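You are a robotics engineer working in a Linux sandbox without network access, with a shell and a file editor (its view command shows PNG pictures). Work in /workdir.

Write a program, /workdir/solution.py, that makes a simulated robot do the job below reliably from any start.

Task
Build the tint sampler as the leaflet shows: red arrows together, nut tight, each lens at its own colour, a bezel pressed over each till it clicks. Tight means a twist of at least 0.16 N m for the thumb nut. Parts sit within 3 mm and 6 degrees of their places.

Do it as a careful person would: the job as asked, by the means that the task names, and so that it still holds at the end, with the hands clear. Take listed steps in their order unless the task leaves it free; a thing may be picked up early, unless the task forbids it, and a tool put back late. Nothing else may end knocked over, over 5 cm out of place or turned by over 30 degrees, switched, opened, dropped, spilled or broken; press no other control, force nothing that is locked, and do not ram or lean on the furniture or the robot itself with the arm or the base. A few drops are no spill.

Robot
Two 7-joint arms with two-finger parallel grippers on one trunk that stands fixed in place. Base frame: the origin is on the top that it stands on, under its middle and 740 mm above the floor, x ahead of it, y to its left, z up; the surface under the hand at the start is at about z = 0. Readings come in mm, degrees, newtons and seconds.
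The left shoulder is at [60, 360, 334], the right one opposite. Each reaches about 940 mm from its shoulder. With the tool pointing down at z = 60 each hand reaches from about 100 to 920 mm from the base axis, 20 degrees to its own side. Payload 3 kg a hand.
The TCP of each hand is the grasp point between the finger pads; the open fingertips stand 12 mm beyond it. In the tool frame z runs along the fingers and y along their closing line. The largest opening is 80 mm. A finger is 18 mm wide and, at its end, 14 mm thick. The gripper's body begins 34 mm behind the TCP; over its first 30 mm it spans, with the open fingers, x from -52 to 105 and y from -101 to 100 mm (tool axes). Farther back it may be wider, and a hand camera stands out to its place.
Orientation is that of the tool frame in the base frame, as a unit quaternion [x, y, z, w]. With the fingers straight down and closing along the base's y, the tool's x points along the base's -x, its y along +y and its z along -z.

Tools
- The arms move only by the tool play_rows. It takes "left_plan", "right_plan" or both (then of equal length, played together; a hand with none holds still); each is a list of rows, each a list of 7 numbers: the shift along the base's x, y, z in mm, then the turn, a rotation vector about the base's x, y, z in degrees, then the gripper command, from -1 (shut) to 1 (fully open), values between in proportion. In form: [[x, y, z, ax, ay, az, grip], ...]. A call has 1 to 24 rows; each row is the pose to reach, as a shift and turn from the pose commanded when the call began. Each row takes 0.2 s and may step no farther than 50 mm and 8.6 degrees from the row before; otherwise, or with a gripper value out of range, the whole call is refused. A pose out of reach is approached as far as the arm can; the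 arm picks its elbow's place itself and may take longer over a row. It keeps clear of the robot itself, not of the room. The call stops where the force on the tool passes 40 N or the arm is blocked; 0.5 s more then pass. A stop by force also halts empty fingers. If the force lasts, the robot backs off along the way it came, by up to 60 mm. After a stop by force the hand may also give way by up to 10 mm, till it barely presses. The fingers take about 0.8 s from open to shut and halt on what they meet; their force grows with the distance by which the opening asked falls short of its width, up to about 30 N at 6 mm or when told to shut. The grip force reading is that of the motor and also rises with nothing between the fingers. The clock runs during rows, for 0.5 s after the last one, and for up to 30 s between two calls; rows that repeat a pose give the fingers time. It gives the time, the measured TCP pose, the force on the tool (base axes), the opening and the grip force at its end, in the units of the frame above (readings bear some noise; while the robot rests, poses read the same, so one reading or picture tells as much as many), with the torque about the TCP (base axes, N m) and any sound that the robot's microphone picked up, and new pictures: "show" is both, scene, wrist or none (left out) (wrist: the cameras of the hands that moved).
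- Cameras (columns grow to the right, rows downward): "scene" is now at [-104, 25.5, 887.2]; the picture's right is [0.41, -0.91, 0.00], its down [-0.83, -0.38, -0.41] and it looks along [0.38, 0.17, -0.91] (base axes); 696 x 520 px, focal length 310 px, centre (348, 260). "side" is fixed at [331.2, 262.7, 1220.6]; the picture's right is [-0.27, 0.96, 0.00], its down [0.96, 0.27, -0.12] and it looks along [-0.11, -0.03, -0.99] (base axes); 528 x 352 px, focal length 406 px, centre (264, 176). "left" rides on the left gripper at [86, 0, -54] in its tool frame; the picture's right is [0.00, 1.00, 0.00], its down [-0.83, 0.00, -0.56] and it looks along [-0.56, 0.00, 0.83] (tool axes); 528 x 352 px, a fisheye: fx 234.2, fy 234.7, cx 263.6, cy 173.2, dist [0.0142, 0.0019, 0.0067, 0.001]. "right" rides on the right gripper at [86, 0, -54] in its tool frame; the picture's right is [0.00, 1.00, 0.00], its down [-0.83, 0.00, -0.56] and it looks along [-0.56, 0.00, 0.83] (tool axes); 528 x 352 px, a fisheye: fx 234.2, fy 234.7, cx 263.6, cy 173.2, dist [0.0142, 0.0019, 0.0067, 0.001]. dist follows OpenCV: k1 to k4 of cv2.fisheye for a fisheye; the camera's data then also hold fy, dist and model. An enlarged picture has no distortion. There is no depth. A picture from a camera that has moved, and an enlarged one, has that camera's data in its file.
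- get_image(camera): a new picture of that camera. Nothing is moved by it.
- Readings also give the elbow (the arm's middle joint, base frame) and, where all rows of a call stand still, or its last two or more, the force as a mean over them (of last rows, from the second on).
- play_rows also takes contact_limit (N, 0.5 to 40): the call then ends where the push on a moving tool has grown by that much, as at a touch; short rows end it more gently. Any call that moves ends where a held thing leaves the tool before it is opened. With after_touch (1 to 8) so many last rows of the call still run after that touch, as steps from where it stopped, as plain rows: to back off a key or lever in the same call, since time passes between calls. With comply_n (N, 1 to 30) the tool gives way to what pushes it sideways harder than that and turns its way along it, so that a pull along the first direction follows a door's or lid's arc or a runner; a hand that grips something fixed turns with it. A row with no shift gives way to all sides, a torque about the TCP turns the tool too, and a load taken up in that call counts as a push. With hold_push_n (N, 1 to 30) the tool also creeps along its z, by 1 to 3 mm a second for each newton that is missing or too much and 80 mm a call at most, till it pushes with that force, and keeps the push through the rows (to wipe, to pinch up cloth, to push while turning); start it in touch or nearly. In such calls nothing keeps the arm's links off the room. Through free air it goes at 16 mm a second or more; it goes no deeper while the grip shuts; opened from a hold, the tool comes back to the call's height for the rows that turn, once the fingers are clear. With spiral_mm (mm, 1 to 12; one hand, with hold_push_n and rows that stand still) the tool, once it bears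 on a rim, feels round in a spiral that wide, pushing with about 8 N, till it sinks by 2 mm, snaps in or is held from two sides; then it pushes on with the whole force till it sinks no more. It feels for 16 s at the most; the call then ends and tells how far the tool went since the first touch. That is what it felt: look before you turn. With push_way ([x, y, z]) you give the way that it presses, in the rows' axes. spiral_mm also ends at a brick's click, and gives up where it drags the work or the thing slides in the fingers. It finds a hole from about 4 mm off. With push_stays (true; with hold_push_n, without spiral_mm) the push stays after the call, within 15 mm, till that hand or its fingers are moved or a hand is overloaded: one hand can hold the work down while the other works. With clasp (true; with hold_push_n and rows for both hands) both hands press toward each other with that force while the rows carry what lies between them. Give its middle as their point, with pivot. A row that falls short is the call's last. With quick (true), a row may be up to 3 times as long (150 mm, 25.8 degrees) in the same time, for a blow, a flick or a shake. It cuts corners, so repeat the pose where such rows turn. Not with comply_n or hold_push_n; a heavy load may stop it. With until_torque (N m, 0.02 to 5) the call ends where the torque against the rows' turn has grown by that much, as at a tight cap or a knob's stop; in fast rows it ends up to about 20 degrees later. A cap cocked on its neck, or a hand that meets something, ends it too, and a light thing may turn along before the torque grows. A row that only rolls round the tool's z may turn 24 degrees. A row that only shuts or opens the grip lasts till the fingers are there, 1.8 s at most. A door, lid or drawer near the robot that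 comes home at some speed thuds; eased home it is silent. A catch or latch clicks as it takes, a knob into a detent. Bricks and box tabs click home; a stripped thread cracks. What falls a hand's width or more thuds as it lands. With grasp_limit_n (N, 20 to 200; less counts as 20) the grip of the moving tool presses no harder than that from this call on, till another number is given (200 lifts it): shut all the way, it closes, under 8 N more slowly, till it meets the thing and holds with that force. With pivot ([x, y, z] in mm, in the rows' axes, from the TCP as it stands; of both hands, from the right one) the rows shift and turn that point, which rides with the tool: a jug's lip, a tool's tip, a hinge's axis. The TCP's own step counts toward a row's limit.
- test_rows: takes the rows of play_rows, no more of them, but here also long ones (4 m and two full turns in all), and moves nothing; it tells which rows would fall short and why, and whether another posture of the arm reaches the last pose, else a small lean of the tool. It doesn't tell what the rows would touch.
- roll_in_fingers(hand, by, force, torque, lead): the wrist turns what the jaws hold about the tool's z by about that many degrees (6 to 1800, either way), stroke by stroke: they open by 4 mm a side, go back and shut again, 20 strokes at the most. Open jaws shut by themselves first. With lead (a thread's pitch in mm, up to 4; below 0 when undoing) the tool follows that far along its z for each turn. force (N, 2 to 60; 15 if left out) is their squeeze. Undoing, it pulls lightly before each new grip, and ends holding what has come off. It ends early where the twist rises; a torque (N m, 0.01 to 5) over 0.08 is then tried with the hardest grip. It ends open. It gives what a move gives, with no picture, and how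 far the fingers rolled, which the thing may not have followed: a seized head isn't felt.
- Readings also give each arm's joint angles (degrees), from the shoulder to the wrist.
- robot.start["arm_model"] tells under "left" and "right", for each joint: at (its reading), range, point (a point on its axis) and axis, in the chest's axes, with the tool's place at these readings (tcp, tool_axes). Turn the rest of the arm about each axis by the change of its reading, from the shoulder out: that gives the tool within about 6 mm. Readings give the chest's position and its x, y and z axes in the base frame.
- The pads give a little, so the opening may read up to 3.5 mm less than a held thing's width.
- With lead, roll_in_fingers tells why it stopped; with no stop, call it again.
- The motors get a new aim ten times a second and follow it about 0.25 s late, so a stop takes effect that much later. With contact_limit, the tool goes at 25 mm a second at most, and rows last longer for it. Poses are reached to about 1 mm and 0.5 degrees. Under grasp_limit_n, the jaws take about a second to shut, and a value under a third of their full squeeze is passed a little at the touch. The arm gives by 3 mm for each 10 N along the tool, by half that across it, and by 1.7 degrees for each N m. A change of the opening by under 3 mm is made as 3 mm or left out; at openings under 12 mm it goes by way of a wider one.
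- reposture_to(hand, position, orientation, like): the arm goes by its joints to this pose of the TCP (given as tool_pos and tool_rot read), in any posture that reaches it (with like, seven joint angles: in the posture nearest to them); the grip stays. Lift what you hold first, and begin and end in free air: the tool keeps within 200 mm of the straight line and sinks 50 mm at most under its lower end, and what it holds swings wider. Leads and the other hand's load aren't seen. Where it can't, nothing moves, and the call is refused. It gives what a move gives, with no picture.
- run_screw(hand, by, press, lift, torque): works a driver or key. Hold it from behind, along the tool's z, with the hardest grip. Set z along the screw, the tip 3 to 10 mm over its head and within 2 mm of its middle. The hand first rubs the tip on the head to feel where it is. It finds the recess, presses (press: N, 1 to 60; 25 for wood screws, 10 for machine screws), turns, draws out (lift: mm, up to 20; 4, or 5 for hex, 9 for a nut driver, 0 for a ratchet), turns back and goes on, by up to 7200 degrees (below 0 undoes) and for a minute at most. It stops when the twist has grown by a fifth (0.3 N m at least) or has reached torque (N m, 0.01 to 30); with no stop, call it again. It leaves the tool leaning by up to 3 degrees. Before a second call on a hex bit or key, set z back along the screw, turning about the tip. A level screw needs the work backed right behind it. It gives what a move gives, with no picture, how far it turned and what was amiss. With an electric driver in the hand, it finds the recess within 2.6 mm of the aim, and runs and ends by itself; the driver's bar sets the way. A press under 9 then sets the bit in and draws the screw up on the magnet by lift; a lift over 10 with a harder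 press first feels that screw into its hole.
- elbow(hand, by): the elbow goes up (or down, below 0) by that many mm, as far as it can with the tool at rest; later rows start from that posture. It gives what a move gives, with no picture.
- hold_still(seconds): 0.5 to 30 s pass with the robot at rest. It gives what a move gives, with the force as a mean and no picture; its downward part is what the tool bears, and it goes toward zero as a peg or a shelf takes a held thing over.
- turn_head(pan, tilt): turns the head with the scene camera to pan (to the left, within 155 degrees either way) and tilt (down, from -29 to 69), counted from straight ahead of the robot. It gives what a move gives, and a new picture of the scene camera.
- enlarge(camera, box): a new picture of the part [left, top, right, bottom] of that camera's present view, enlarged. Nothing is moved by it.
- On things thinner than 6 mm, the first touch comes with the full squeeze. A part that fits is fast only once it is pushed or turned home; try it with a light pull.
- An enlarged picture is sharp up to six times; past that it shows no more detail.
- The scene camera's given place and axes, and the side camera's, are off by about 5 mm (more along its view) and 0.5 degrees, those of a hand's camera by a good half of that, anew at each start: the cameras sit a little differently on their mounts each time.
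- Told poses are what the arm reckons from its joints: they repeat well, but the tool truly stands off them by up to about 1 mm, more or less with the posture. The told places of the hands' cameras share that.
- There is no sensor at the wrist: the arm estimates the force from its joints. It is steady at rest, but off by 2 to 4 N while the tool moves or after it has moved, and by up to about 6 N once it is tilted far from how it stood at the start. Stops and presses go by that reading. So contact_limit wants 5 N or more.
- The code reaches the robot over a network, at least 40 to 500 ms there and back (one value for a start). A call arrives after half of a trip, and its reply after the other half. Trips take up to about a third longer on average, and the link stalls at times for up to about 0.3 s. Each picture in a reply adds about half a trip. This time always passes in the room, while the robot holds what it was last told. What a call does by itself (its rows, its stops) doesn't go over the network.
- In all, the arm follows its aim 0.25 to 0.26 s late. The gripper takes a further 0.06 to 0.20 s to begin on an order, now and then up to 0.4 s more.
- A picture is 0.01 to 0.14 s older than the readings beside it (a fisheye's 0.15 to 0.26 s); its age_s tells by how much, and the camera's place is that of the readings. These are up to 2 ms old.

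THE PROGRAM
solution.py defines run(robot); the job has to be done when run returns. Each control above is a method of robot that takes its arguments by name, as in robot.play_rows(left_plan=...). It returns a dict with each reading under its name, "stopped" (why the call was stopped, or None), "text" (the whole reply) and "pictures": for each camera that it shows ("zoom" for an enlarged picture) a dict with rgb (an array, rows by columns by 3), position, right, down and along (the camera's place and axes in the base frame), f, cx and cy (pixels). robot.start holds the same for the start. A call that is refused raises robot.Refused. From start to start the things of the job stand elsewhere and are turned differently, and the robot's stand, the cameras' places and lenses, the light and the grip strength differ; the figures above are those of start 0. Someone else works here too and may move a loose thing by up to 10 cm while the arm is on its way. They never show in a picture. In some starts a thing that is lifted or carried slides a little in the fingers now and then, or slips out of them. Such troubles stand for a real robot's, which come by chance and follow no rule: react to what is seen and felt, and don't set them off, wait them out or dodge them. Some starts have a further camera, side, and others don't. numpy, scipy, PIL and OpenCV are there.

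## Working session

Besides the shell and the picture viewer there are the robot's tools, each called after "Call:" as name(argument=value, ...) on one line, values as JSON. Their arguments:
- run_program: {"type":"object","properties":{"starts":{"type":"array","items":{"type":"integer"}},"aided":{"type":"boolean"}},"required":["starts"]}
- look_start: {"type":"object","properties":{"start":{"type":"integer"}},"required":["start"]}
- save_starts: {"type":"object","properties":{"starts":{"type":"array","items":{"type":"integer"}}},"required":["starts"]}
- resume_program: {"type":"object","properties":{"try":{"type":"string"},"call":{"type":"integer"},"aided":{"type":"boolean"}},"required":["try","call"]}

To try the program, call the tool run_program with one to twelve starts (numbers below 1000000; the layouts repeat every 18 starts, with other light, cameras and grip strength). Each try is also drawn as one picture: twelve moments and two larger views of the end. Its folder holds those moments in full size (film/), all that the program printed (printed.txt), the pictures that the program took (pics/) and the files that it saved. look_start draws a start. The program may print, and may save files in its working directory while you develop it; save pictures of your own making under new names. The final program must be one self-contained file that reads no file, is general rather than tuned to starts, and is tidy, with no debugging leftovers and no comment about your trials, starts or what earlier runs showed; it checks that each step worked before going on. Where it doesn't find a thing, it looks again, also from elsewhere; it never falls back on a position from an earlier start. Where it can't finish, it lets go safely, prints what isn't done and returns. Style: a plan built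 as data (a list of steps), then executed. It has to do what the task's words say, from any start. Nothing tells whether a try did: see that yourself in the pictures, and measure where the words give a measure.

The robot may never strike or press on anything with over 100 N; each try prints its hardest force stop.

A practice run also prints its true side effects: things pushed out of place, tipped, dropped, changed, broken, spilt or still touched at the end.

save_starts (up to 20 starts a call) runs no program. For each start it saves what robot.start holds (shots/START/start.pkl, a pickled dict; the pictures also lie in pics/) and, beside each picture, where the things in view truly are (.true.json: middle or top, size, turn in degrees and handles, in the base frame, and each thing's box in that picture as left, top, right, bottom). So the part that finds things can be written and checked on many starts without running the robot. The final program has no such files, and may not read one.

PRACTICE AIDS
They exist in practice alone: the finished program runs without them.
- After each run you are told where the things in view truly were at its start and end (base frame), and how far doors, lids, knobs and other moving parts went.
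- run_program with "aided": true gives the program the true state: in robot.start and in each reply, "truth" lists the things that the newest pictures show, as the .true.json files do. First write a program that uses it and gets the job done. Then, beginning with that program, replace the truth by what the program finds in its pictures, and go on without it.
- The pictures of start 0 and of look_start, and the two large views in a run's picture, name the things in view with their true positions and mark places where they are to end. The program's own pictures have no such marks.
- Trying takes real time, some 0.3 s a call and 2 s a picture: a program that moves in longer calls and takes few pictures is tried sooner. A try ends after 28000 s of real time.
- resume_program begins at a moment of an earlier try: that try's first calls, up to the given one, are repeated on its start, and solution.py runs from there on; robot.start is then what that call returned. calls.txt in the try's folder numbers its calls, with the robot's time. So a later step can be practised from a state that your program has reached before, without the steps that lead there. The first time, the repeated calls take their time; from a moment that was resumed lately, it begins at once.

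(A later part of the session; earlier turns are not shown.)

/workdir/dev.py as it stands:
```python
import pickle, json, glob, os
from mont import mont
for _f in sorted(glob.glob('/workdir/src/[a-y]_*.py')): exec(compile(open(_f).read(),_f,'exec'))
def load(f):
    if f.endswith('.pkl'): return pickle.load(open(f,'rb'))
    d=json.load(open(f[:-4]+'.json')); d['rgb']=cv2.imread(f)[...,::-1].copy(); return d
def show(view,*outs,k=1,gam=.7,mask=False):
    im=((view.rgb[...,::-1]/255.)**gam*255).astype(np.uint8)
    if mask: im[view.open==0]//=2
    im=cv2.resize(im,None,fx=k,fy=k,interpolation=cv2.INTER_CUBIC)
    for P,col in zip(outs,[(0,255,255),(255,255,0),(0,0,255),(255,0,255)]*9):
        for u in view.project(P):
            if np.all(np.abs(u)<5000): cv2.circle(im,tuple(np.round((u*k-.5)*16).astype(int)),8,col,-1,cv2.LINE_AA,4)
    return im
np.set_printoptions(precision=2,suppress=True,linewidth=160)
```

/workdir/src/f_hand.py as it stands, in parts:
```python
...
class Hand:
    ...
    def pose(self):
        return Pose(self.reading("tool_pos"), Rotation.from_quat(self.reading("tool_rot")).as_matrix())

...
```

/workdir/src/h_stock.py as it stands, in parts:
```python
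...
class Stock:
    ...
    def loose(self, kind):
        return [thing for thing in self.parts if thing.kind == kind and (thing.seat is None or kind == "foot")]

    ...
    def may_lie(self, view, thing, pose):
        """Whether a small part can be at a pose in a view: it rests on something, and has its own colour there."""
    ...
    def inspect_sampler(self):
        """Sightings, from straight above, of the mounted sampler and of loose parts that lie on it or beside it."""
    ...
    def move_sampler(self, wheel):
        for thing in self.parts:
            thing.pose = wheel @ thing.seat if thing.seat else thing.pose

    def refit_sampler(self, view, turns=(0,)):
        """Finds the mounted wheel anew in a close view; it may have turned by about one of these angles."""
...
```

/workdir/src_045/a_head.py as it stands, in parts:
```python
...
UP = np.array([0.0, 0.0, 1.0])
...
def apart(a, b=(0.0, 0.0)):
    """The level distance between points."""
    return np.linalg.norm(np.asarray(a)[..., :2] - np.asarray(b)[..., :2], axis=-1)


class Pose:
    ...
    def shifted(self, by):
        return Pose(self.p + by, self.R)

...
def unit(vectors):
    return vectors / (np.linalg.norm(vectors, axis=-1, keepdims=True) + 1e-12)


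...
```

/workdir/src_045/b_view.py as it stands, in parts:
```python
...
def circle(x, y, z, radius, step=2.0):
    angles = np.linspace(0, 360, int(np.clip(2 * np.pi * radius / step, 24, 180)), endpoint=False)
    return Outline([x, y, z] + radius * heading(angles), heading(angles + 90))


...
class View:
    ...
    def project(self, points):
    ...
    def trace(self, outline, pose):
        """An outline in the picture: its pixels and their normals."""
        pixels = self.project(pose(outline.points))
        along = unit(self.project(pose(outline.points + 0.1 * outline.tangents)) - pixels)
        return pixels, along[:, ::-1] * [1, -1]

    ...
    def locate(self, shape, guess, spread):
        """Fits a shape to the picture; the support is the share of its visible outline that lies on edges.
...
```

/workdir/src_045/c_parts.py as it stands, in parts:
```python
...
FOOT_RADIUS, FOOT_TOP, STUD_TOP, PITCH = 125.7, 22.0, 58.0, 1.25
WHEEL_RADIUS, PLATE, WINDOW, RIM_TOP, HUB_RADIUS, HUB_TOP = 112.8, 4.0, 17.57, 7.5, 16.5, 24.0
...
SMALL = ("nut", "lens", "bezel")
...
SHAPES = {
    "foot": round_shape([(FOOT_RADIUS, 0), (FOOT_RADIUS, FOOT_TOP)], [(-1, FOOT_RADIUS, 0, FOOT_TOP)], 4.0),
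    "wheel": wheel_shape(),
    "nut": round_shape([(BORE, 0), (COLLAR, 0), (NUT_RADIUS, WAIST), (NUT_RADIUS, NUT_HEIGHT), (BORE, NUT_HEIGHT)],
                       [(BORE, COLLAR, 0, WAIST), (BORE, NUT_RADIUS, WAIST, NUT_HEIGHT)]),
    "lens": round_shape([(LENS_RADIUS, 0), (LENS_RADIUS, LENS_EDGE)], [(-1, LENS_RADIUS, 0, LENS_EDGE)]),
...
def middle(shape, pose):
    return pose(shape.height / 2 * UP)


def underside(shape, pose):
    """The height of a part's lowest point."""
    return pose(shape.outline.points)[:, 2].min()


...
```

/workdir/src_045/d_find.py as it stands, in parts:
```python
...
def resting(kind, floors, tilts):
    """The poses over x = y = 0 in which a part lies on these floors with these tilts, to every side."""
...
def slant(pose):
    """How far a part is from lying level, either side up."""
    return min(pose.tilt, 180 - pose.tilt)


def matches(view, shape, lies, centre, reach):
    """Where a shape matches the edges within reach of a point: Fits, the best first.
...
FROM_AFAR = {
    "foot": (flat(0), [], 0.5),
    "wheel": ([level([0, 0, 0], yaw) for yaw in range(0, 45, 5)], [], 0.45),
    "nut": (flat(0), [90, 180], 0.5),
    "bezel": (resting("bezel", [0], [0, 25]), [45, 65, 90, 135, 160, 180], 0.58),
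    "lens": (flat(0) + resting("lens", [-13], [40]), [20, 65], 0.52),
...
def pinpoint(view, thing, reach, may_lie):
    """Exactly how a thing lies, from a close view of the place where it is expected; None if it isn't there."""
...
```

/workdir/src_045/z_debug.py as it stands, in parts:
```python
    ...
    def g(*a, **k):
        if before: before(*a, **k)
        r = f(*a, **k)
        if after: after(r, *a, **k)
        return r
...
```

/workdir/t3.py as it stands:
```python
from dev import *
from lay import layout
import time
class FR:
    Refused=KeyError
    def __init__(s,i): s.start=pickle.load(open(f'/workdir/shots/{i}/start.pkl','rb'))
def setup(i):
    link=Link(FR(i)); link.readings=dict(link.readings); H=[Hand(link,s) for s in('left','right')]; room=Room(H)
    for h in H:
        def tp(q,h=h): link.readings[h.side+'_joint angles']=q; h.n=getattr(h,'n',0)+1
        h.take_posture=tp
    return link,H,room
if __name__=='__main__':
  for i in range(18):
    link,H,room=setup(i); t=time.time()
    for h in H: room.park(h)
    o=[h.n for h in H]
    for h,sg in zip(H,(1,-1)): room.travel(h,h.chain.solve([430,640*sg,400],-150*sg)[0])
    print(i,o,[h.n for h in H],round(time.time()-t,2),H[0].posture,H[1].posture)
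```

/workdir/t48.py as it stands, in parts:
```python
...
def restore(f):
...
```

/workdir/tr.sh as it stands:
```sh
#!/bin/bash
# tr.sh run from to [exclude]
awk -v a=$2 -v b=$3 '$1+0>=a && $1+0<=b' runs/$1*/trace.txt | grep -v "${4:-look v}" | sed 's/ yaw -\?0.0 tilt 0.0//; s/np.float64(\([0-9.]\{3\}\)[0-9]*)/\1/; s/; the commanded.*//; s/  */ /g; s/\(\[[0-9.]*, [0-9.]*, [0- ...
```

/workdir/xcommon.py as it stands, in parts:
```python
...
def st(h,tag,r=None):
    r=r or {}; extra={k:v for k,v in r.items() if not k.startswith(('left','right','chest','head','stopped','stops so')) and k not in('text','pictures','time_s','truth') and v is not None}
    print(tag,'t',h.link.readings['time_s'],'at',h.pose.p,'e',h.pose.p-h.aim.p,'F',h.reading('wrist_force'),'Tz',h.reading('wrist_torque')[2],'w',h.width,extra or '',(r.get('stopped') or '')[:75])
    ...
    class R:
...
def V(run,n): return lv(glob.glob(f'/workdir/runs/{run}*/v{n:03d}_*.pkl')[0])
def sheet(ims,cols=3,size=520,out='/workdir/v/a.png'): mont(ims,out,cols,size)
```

```bash
cd /workdir; export W=170; ./tr.sh 046_start1108 815 832 "look v\|REFUS\|wheel\|round"; ./tr.sh 046_start1098 785 802 "look v\|REFUS\|wheel\|round"; python - <<'E'
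import pickle
for f in ('046_start1108/s484','046_start1098/s453','046_start1106/s603'):
    r=pickle.load(open(f'runs/{f}.pkl','rb'))['readings']; print(f,{k:v for k,v in r.items() if any(w in k for w in('width','tool_pos','grip_f','wrist_force'))})
E
grep -h "inspect" runs/04[126]*/trace.txt | cut -c1-220 | tail -40
```

```text
 816.1 sight bezel [265.97 248.81 26.69] was [265.6 248.15 26.85] [0.87, 0.87, 0.86..] v060_bezel
 816.1 FIT bezel [-0.36 -0.66 -0.15] tilt 0.0
 816.1 == STEP press a bezel over the pink lens call 478
 822.4 travel right merit 28.8 [129. 56. 90.] yaw -180 [ 15. 20. 58. 149. -42. 26. -69.]
 823.4 sight bezel [131.98 55.87 0.75] was [128.74 56.41 0. ] [0.8, 0.78, 0.78..] v061_bezel
 831.8 SETBACK the bezel is not where it was call 484
 785.3 ! call 444 play_rows None snap
 786.1 pressed -0.79 w 35.7
 787.4 sight bezel [258.47 157.49 27.19] was [258.41 156.9 28.59] [0.92, 0.92, 0.91] v054_bezel
 787.4 FIT bezel [ 0.93 -1.74 -0.47] tilt 0.0
 787.4 == STEP press a bezel over the grey lens call 447
 791.0 travel right merit 31.5 [ 399. -242. 90.] yaw -60 [ 22. 2. -2. 163. 0. 15. 79.]
 792.2 sight bezel [ 399.27 -242.74 1.18] was [ 398.82 -241.68 0. ] [0.85, 0.86, 0.85..] v055_bezel
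 801.2 SETBACK the bezel is not where it was call 453
046_start1108/s484 {'left_tool_pos': [55.9, 966.8, 332.4], 'left_wrist_force': [-0.5, -0.3, -1.0], 'left_width': 38.4, 'left_grip_force': 0.0, 'right_tool_pos': [131.6, 56.7, 16.1], 'right_wrist_force': [1.1, -0.2, -0.4], 'right_width': 0.0, 'right_grip_force': 27.0}
046_start1098/s453 {'left_tool_pos': [55.7, 967.2, 332.5], 'left_wrist_force': [0.1, -0.4, 0.0], 'left_width': 38.4, 'left_grip_force': 0.0, 'right_tool_pos': [399.3, -242.3, 15.2], 'right_wrist_force': [0.3, -0.5, 0.6], 'right_width': 0.0, 'right_grip_force': 30.6}
046_start1106/s603 {'left_tool_pos': [54.9, 967.3, 333.0], 'left_wrist_force': [-1.0, -1.6, 0.2], 'left_width': 48.3, 'left_grip_force': 0.0, 'right_tool_pos': [-29.8, 161.5, 57.2], 'right_wrist_force': [0.2, -0.8, -0.6], 'right_width': 0.0, 'right_grip_force': 21.0}
 576.5   inspect [('foot', 2.0, 392.0, 170.0, 1.0), ('lens', 0.59, 389.0, 169.0, 30.0)]
 813.1   inspect [('foot', 2.0, 392.0, 170.0, 1.0), ('bezel', 0.76, 335.0, 184.0, 30.0)]
 898.6   inspect [('foot', 2.0, 393.0, 169.0, 1.0), ('bezel', 0.78, 323.0, 202.0, 30.0)]
 954.5   inspect [('foot', 2.0, 394.0, 171.0, 0.0)]
1003.5   inspect [('foot', 2.0, 394.0, 171.0, 1.0)]
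1056.0   inspect [('foot', 2.0, 393.0, 171.0, 1.0)]
1151.5   inspect [('foot', 2.0, 394.0, 170.0, 0.0)]
1262.3   inspect [('foot', 2.0, 392.0, 170.0, 1.0)]
1512.0   inspect [('foot', 2.0, 393.0, 171.0, 1.0), ('bezel', 0.8, 361.0, 98.0, 30.0)]
1701.8   inspect [('foot', 2.0, 394.0, 170.0, 1.0)]
1808.7   inspect [('foot', 2.0, 393.0, 170.0, 1.0)]
1916.0   inspect [('foot', 2.0, 394.0, 170.0, 1.0)]
2053.8   inspect [('foot', 2.0, 393.0, 170.0, 1.0)]
2155.5   inspect [('foot', 2.0, 394.0, 170.0, 1.0)]
2264.7   inspect [('foot', 2.0, 393.0, 168.0, 1.0)]
2366.7   inspect [('foot', 2.0, 392.0, 168.0, 1.0)]
2469.6   inspect [('foot', 2.0, 393.0, 169.0, 1.0)]
2574.7   inspect [('foot', 2.0, 391.0, 170.0, 1.0)]
2680.3   inspect [('foot', 2.0, 393.0, 169.0, 1.0)]
2787.5   inspect [('foot', 2.0, 392.0, 169.0, 1.0)]
2889.8   inspect [('foot', 2.0, 394.0, 170.0, 1.0)]
 178.7   inspect [('foot', 2.0, 288.0, -269.0, 1.0), ('lens', 0.62, 286.0, -270.0, 30.0)]
 240.5   inspect [('foot', 2.0, 293.0, -270.0, 1.0), ('lens', 0.6, 295.0, -268.0, 30.0)]
 389.5   inspect [('foot', 2.0, 289.0, -271.0, 2.0), ('lens', 0.65, 288.0, -273.0, 31.0)]
 500.8   inspect [('foot', 2.0, 289.0, -272.0, 2.0), ('lens', 0.65, 288.0, -274.0, 31.0)]
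 111.3   inspect [('foot', 2.0, 341.0, 182.0, 1.0), ('nut', 0.91, 414.0, 182.0, 30.0), ('lens', 0.67, 343.0, 183.0, 30.0)]
 167.0   inspect [('foot', 2.0, 341.0, 181.0, 1.0), ('nut', 0.85, 350.0, 125.0, 31.0), ('lens', 0.57, 338.0, 181.0, 31.0)]
 212.7   inspect [('foot', 2.0, 341.0, 180.0, 1.0), ('nut', 0.8, 351.0, 124.0, 31.0), ('lens', 0.55, 342.0, 183.0, 31.0)]
 271.3   inspect [('foot', 2.0, 341.0, 180.0, 1.0), ('nut', 0.76, 351.0, 124.0, 31.0), ('lens', 0.56, 338.0, 180.0, 31.0)]
 324.2   inspect [('foot', 2.0, 341.0, 180.0, 1.0), ('nut', 0.84, 348.0, 126.0, 31.0), ('lens', 0.61, 339.0, 182.0, 31.0)]
 373.6   inspect [('foot', 2.0, 341.0, 180.0, 1.0), ('nut', 0.89, 348.0, 126.0, 31.0), ('lens', 0.56, 343.0, 179.0, 31.0)]
 427.5   inspect [('foot', 2.0, 341.0, 180.0, 1.0), ('nut', 0.82, 349.0, 127.0, 31.0), ('lens', 0.6, 339.0, 182.0, 31.0)]
 807.6   inspect [('foot', 2.0, 292.0, 232.0, 1.0), ('bezel', 0.61, 376.0, 168.0, 31.0), ('bezel', 0.59, 196.0, 276.0, 31.0)]
 468.1   inspect [('foot', 2.0, 381.0, 178.0, 1.0), ('lens', 0.8, 370.0, 15.0, 20.0), ('lens', 0.69, 438.0, 22.0, 20.0), ('lens', 0.59, 441.0, 11.0, 20.0), ('bezel', 0.81, 447.0, 7.0, 0.0), ('bezel', 0.62, 440.0, 19.0, 0
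 374.4   inspect [('foot', 2.0, 339.0, 181.0, 1.0), ('bezel', 0.63, 424.0, 11.0, 0.0), ('bezel', 0.62, 400.0, 95.0, 30.0), ('bezel', 0.61, 294.0, 276.0, 30.0)]
1100.9   inspect [('foot', 2.0, 276.0, 250.0, 1.0)]
 603.1   inspect [('foot', 2.0, 290.0, -268.0, 0.0), ('lens', 0.77, 392.0, -152.0, 20.0), ('bezel', 0.61, 385.0, -225.0, 29.0), ('bezel', 0.61, 203.0, -328.0, 29.0)]
 838.7   inspect [('foot', 2.0, 341.0, 278.0, 1.0), ('bezel', 0.61, 385.0, 182.0, 30.0), ('bezel', 0.6, 277.0, 363.0, 30.0)]
 916.7   inspect [('foot', 2.0, 338.0, 167.0, 1.0)]
 605.5   inspect [('foot', 2.0, 338.0, 80.0, 0.0), ('bezel', 0.63, 400.0, -6.0, 30.0), ('bezel', 0.61, 292.0, 174.0, 30.0)]
```

```bash
cd /workdir; cat > t50.py <<'E'
from t48 import *
from xcommon import V,sheet
import types
ims=[]
for a in sys.argv[1:]:
    run,n=a.split(':'); n=int(n); v=V(run,n); L=open(f'runs/{run}/trace.txt').read().split('\n')
    i=next(k for k,l in enumerate(L) if f'v{n:03d}_' in l); call=next(int(l.split()[-1]) for l in L[i::-1] if 'SETBACK' in l)
    job=restore(f'runs/{run}/s{call:03d}.pkl'); h=types.SimpleNamespace(grip=lambda w:0,look=lambda p:v)
    job.room.travel=lambda s:h; job.room.stance=lambda *a:0
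    r=job.stock.inspect_sampler(); print(a,[(f.kind,round(f.support,2),*(f.pose.p-job.stock.foot.pose.p).round().tolist()) for f in r[1:]])
    ims.append(show(v,*[f.pose(circle(0,0,4,SHAPES[f.kind].radius,4).points) for f in r[1:]],k=1))
sheet(ims,3,460)
E
python t50.py 042_start1015:82 042_start1013:67 042_start1011:25 042_start1010:82 046_start1108:62 046_start1099:$(grep -B3 inspect runs/046_start1099/trace.txt | grep -o "v[0-9]*_foot" | head -1 | tr -dc 0-9)
```

```text
042_start1015:82 [('bezel', 0.71, -39.0, -150.0, -1.0), ('bezel', 0.69, 13.0, -155.0, -1.0)]
042_start1013:67 [('bezel', 0.72, -47.0, -26.0, 29.0), ('bezel', 0.59, -29.0, 73.0, 29.0)]
042_start1011:25 [('lens', 0.86, -31.0, -71.0, 28.0), ('bezel', 0.62, -44.0, 95.0, 28.0), ('bezel', 0.6, 64.0, -85.0, 28.0)]
042_start1010:82 [('bezel', 0.87, -74.0, -150.0, -0.0), ('bezel', 0.63, -71.0, -137.0, -0.0)]
046_start1108:62 [('bezel', 0.61, 44.0, -95.0, 28.0), ('bezel', 0.6, -64.0, 85.0, 28.0)]
046_start1099:033 [('lens', 0.8, -12.0, -163.0, 19.0), ('lens', 0.69, 56.0, -155.0, 19.0), ('lens', 0.59, 60.0, -167.0, 19.0), ('bezel', 0.81, 66.0, -171.0, -0.0), ('bezel', 0.62, 58.0, -159.0, -0.0)]
```

View /workdir/v/a.png

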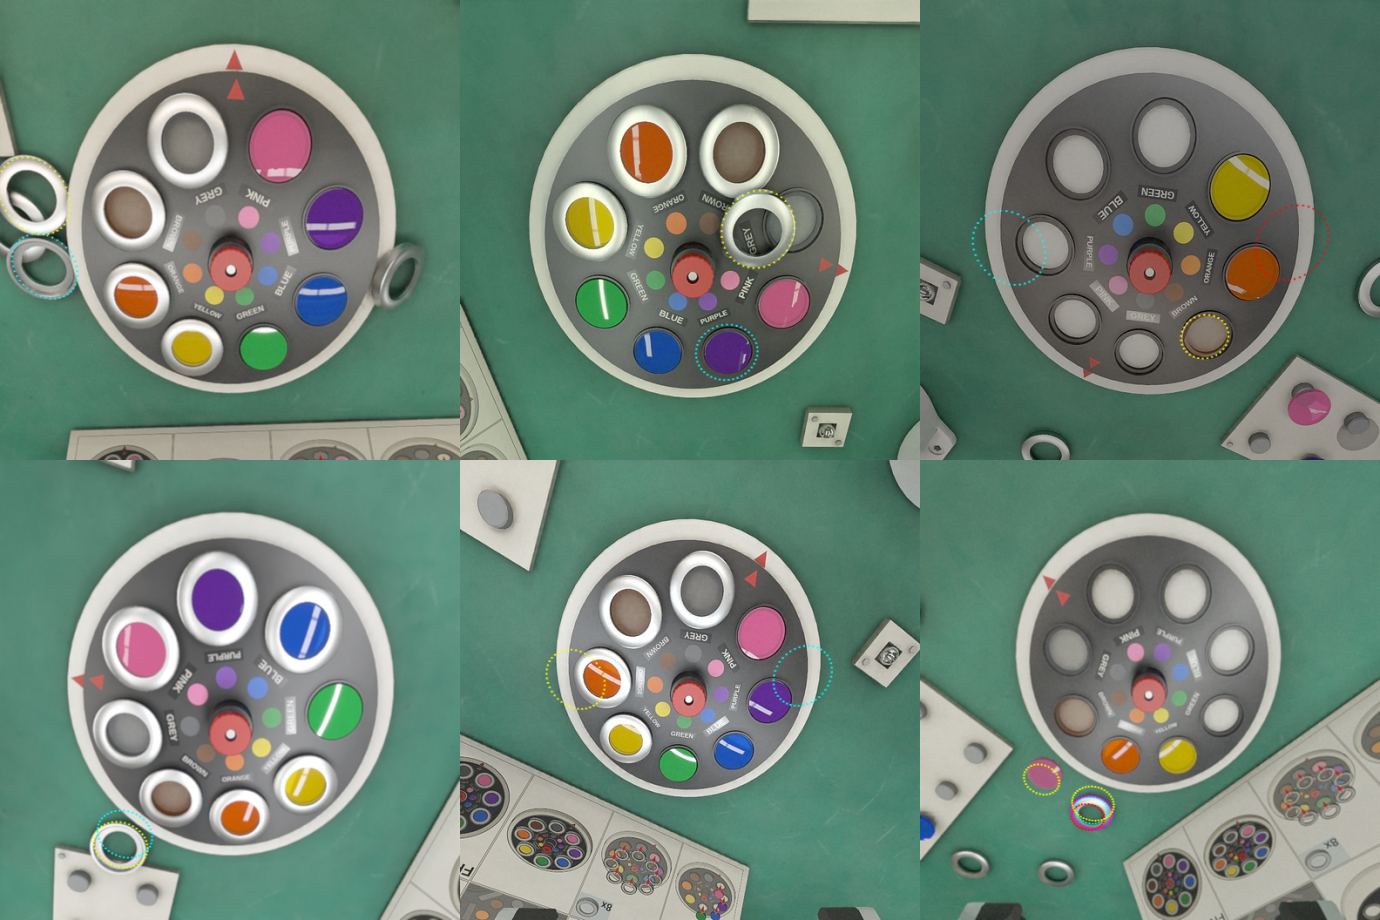

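```bash
cd /workdir; cat > t51.py <<'E'
from t48 import *
from xcommon import V,sheet
run='042_start1015'; v=V(run,82); L=open(f'runs/{run}/trace.txt').read().split('\n')
i=next(k for k,l in enumerate(L) if 'v082_' in l); call=next(int(l.split()[-1]) for l in L[i::-1] if 'SETBACK' in l)
job=restore(f'runs/{run}/s{call:03d}.pkl'); F=job.stock.foot.pose; sh=SHAPES['bezel']
c=F.p+135*unit((v.camera.R[:,0])*[1,1,0])-10*unit(v.camera.R[:,1]*[1,1,0])
for tilts in ([0],[25],[35],[45],[55],[65],[90],[115],[135],[160]):
    m=matches(v,sh,resting('bezel',[0],tilts),c,45)
    if m: f=v.locate(sh,m[0].pose,np.array([2.5,2.5,4,6,6,.1])); print(tilts,'%.2f'%m[0].support,(middle(sh,m[0].pose)-F.p).round(),'r %.0f'%apart(middle(sh,m[0].pose),F.p),'refined %.2f tilt %.0f under %.1f'%(f.support,f.pose.tilt,underside(sh,f.pose)))
E
python t51.py; cat src/b_view.py | sed -n 60,181p
```

```text
[0] 0.42 [ 23. 143.   3.] r 145 refined 0.46 tilt 8 under -3.3
[25] 0.47 [ 20. 139.  14.] r 140 refined 0.72 tilt 33 under -4.2
[35] 0.52 [ 19. 136.  18.] r 138 refined 0.72 tilt 34 under -1.2
[45] 0.41 [ 13. 136.  21.] r 137 refined 0.70 tilt 35 under 2.2
[55] 0.34 [ 11. 131.  23.] r 131 refined 0.35 tilt 58 under -1.5
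[65] 0.62 [  1. 118.  25.] r 118 refined 0.55 tilt 69 under -1.0
[90] 0.37 [ 10. 136.  26.] r 137 refined 0.44 tilt 90 under 0.3
[115] 0.57 [  2. 118.  25.] r 118 refined 0.63 tilt 111 under 0.7
[135] 0.38 [ 13. 136.  21.] r 137 refined 0.49 tilt 143 under 1.4
[160] 0.38 [ 20. 142.  12.] r 143 refined 0.50 tilt 155 under -1.1
    def __init__(self, picture, camera):
        self.rgb = np.asarray(picture["rgb"], np.float32)
        self.camera = camera
        self.focal = np.array([picture["f"], picture.get("fy", picture["f"])])
        self.centre = np.array([picture["cx"], picture["cy"]])
        self.fisheye = picture.get("dist")
        self.size = np.array(self.rgb.shape[1::-1])
        self.open = np.ones(self.rgb.shape[:2], np.uint8)
        if self.fisheye is not None:
            rows, columns = np.indices(self.open.shape)
            self.open[np.hypot(columns - self.centre[0], rows - self.centre[1]) > 1.08 * self.focal[0]] = 0

    def project(self, points):
        local = (np.asarray(points, float) - self.camera.p) @ self.camera.R
        if self.fisheye is None:
            return local[..., :2] / np.maximum(local[..., 2:], 1.0) * self.focal + self.centre
        off = np.linalg.norm(local[..., :2], axis=-1, keepdims=True) + 1e-9
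        angle = np.arctan2(off, local[..., 2:])
        bent = angle * np.polyval([*self.fisheye[::-1], 1.0], angle ** 2)
        return local[..., :2] / off * bent * self.focal + self.centre

    def scale(self, points):
        """Pixels for each mm at these points."""
        return self.focal[0] / np.linalg.norm(np.asarray(points) - self.camera.p, axis=-1)

    def hide(self, points):
        """Masks the convex body with these corners."""
        hull = cv2.convexHull(np.clip(self.project(points), -8000, 8000).astype(np.int32))
        cv2.fillConvexPoly(self.open, hull, 0)

    def shows(self, pixels):
        inside = ((pixels > 3) & (pixels < self.size - 3)).all(-1)
        at = np.clip(pixels, 0, self.size - 1).astype(int)
        return inside & (self.open[at[..., 1], at[..., 0]] > 0)

    def sample(self, pixels):
        at = [pixels[..., 1] - 0.5, pixels[..., 0] - 0.5]
        return np.stack([map_coordinates(self.rgb[..., k], at, order=1, mode="nearest") for k in range(3)], -1)

    def colours(self, points):
        """The colours at those of the points that are in the picture."""
        pixels = self.project(points)
        return self.sample(pixels[self.shows(pixels)])

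    def trace(self, outline, pose):
        """An outline in the picture: its pixels and their normals."""
        pixels = self.project(pose(outline.points))
        along = unit(self.project(pose(outline.points + 0.1 * outline.tangents)) - pixels)
        return pixels, along[:, ::-1] * [1, -1]

    def edges(self, pixels, normals, reach):
        """The clearest edge within reach (pixels) across each point: its pixel and its contrast."""
        steps = np.arange(-np.ceil(reach.max()) - 3, np.ceil(reach.max()) + 3.1, 0.5)
        across = pixels[:, None] + steps[:, None] * normals[:, None]
        along = normals[:, None, ::-1] * [1, -1]
        profiles = np.mean([self.sample(across + k * along) for k in (-2.4, -1.2, 0, 1.2, 2.4)], 0)
        slope = np.linalg.norm(gaussian_filter1d(profiles, 2.0, axis=1, order=1, mode="nearest"), axis=2)
        before, here, after = slope[:, :-2], slope[:, 1:-1], slope[:, 2:]
        off = steps[1:-1] / reach[:, None]
        merit = here * (here >= before) * (here > after) * (np.abs(off) <= 1) * (1 - 0.6 * off ** 2)
        rows, best = np.arange(len(pixels)), merit.argmax(1)
        before, here, after = before[rows, best], here[rows, best], after[rows, best]
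        shift = steps[1:-1][best] + 0.25 * (before - after) / np.minimum(before - 2 * here + after, -1e-9)
        found = merit[rows, best] > 0
        return pixels + (shift * found)[:, None] * normals, found * here / (profiles[rows, best + 1].mean(1) + 16)

    def refine(self, outline, guess, spread, change):
        """Moves a pose, from a first change of the guess, till its outline lies on the picture's edges."""
        def moved(change):
            return guess @ Pose(change[:3], turn(change[3:]))

        stiffness = np.diag(1 / np.square(spread))
        for reach in (0.8, 0.6, 0.4):
            pixels, normals = self.trace(outline, moved(change))
            width = np.maximum(reach * self.scale(moved(change)(outline.points)), 1.5)
            seen = self.shows(pixels + normals * width[:, None]) & self.shows(pixels - normals * width[:, None])
            if seen.sum() < 20:
                return Fit(guess, 0.0)
            points, normals, width = outline.points[seen], normals[seen], width[seen]
            edges, contrast = self.edges(pixels[seen], normals, width)
            trust = np.clip((contrast - 0.006) / 0.02, 0, 1)

            def misses(change):
                return ((self.project(moved(change)(points)) - edges) * normals).sum(1)

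            slopes = np.column_stack([(misses(change + 0.01 * e) - misses(change)) / 0.01 for e in np.eye(6)])
            for _ in range(4):
                miss = misses(change)
                weight = 0.25 * trust / (1 + (miss / (0.5 * width)) ** 2) ** 2
                change = change - np.linalg.solve(slopes.T @ (slopes * weight[:, None]) + stiffness,
                                                  slopes.T @ (miss * weight) + stiffness @ change)
        return Fit(moved(change), float(np.mean((trust > 0.2) & (np.abs(misses(change)) < 0.6 * width))))

    def locate(self, shape, guess, spread):
        """Fits a shape to the picture; the support is the share of its visible outline that lies on edges.

        spread holds the expected errors of the guess: three shifts and three turns in its own axes.
        """
        outline = in_sight(shape.outline, guess.inverse()(self.camera.p), shape.tubes)
        pixels, normals = self.trace(outline, guess)
        seen = np.flatnonzero(self.shows(pixels))
        if len(seen) < 20:
            return Fit(guess, 0.0)
        seen = seen[::1 + len(seen) // 200]
        facing = (normals[seen, 0] - 1j * normals[seen, 1]) ** 2
        scale = np.median(self.scale(guess(outline.points[seen])))
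        edges = thin_edges(self.rgb, np.clip(0.35 * scale, 1.0, 1.8)) * self.open
        lever = np.repeat([1.0, np.degrees(1 / shape.radius)], 3)
        random = np.random.default_rng(0)
        changes = random.normal(size=(2400, 6)) * spread
        for tolerance in (1.2, 0.6, 0.3):
            turns = guess.R @ turn(changes[:, 3:])
            pixels = self.project(outline.points[seen] @ turns.transpose(0, 2, 1) + guess(changes[:, None, :3]))
            at = np.clip(pixels, 0, self.size - 1).astype(int)
            field = widened(edges, max(0.8, tolerance * scale))
            scores = (field[at[..., 1], at[..., 0]] * facing).real.mean(1) - 0.004 * ((changes / spread) ** 2).sum(1)
            best = changes[np.argsort(-scores)[:40]]
            jitter = np.minimum(0.5 * np.asarray(spread), 0.6 * tolerance * lever)
            changes = np.repeat(best, 20, 0) + random.normal(size=(800, 6)) * jitter
        return max((self.refine(outline, guess, spread, change) for change in best[:12:4]), key=lambda fit: fit.support)
```

```bash
cd /workdir; cat > t52.py <<'E'
from t48 import *
from xcommon import V,sheet
import re,multiprocessing as mp
def cases():
    for run in sorted(glob.glob('runs/04[26]_*')):
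        L=open(run+'/trace.txt').read().split('\n'); seen=set()
        for i,l in enumerate(L):
            if ' inspect [' in l and 'foot' in l:
                n=next(int(m[1]) for x in L[i::-1] if (m:=re.search(r'v(\d+)_foot',x))); call=next((int(x.split()[-1]) for x in L[i::-1] if 'SETBACK' in x),None); step=next(x for x in L[i::-1] if 'STEP' in x)
                if call and sum(s==step for s,_ in seen)<2: seen.add((step,n)); yield run[5:],n,call
def one(c):
    run,n,call=c; v=V(run,n); job=restore(f'runs/{run}/s{call:03d}.pkl'); st=job.stock
    foot=pinpoint(v,st.foot,45,st.may_lie); st.move_sampler(foot.shifted(FOOT_TOP*UP))
    try: st.refit_sampler(v,(-3,0,3))
    except Setback: return c,[],None
    out=[]; t0=time.time()
    for kind in SMALL:
        if not st.loose(kind): continue
        sh=SHAPES[kind]; lies,tilts,least=FROM_AFAR[kind]; fits=[]
        for height in (0,FOOT_TOP+RIM_TOP):
            L=resting(kind,[height],[0,20,35,50,65]+([90,115,135,160,180] if kind!='lens' else []))
            fits+=[f for f in matches(v,sh,L,foot(height*UP),FOOT_RADIUS+40) if f.support>0.42]
        seen=[]
        for f in sorted(fits,key=lambda f:-f.support+0.002*slant(f.pose)):
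            m=middle(sh,f.pose)
            if any(apart(m,o)<0.6*sh.radius for o in seen) or not any(st.may_lie(v,t,f.pose) for t in st.loose(kind)): continue
            seen.append(m); g=v.locate(sh,f.pose,np.array([2.5,2.5,4,6,6,.1]))
            if g.support>0.6 and any(st.may_lie(v,t,g.pose) for t in st.loose(kind)): out.append((kind,round(f.support,2),round(g.support,2),int(g.pose.tilt),int(apart(middle(sh,g.pose),foot.p)),g.pose))
            if len(seen)>11: break
    im=show(v,k=1)
    for o in out:
        u=v.project(middle(SHAPES[o[0]],o[5])).astype(int); cv2.circle(im,tuple(u),2,(0,0,255),-1); cv2.putText(im,'%s%.0f/%.0f'%(o[0][0],100*o[1],100*o[2]),(u[0]-25,u[1]-4),0,.45,(0,255,255),1,cv2.LINE_AA)
    return c,[o[:5] for o in out],im,time.time()-t0
C=list(cases()); print(len(C))
with mp.Pool(2) as P: R=[r for r in P.map(one,C) if r[2] is not None]
pickle.dump(R,open('m52.pkl','wb')); print(np.mean([r[3] for r in R]))
sheet([r[2] for r in R[:20]],5,352)
E
time python t52.py
```

```text
37
7.201229900927157
real	2m32.685s
user	4m55.357s
sys	0m5.425s
```

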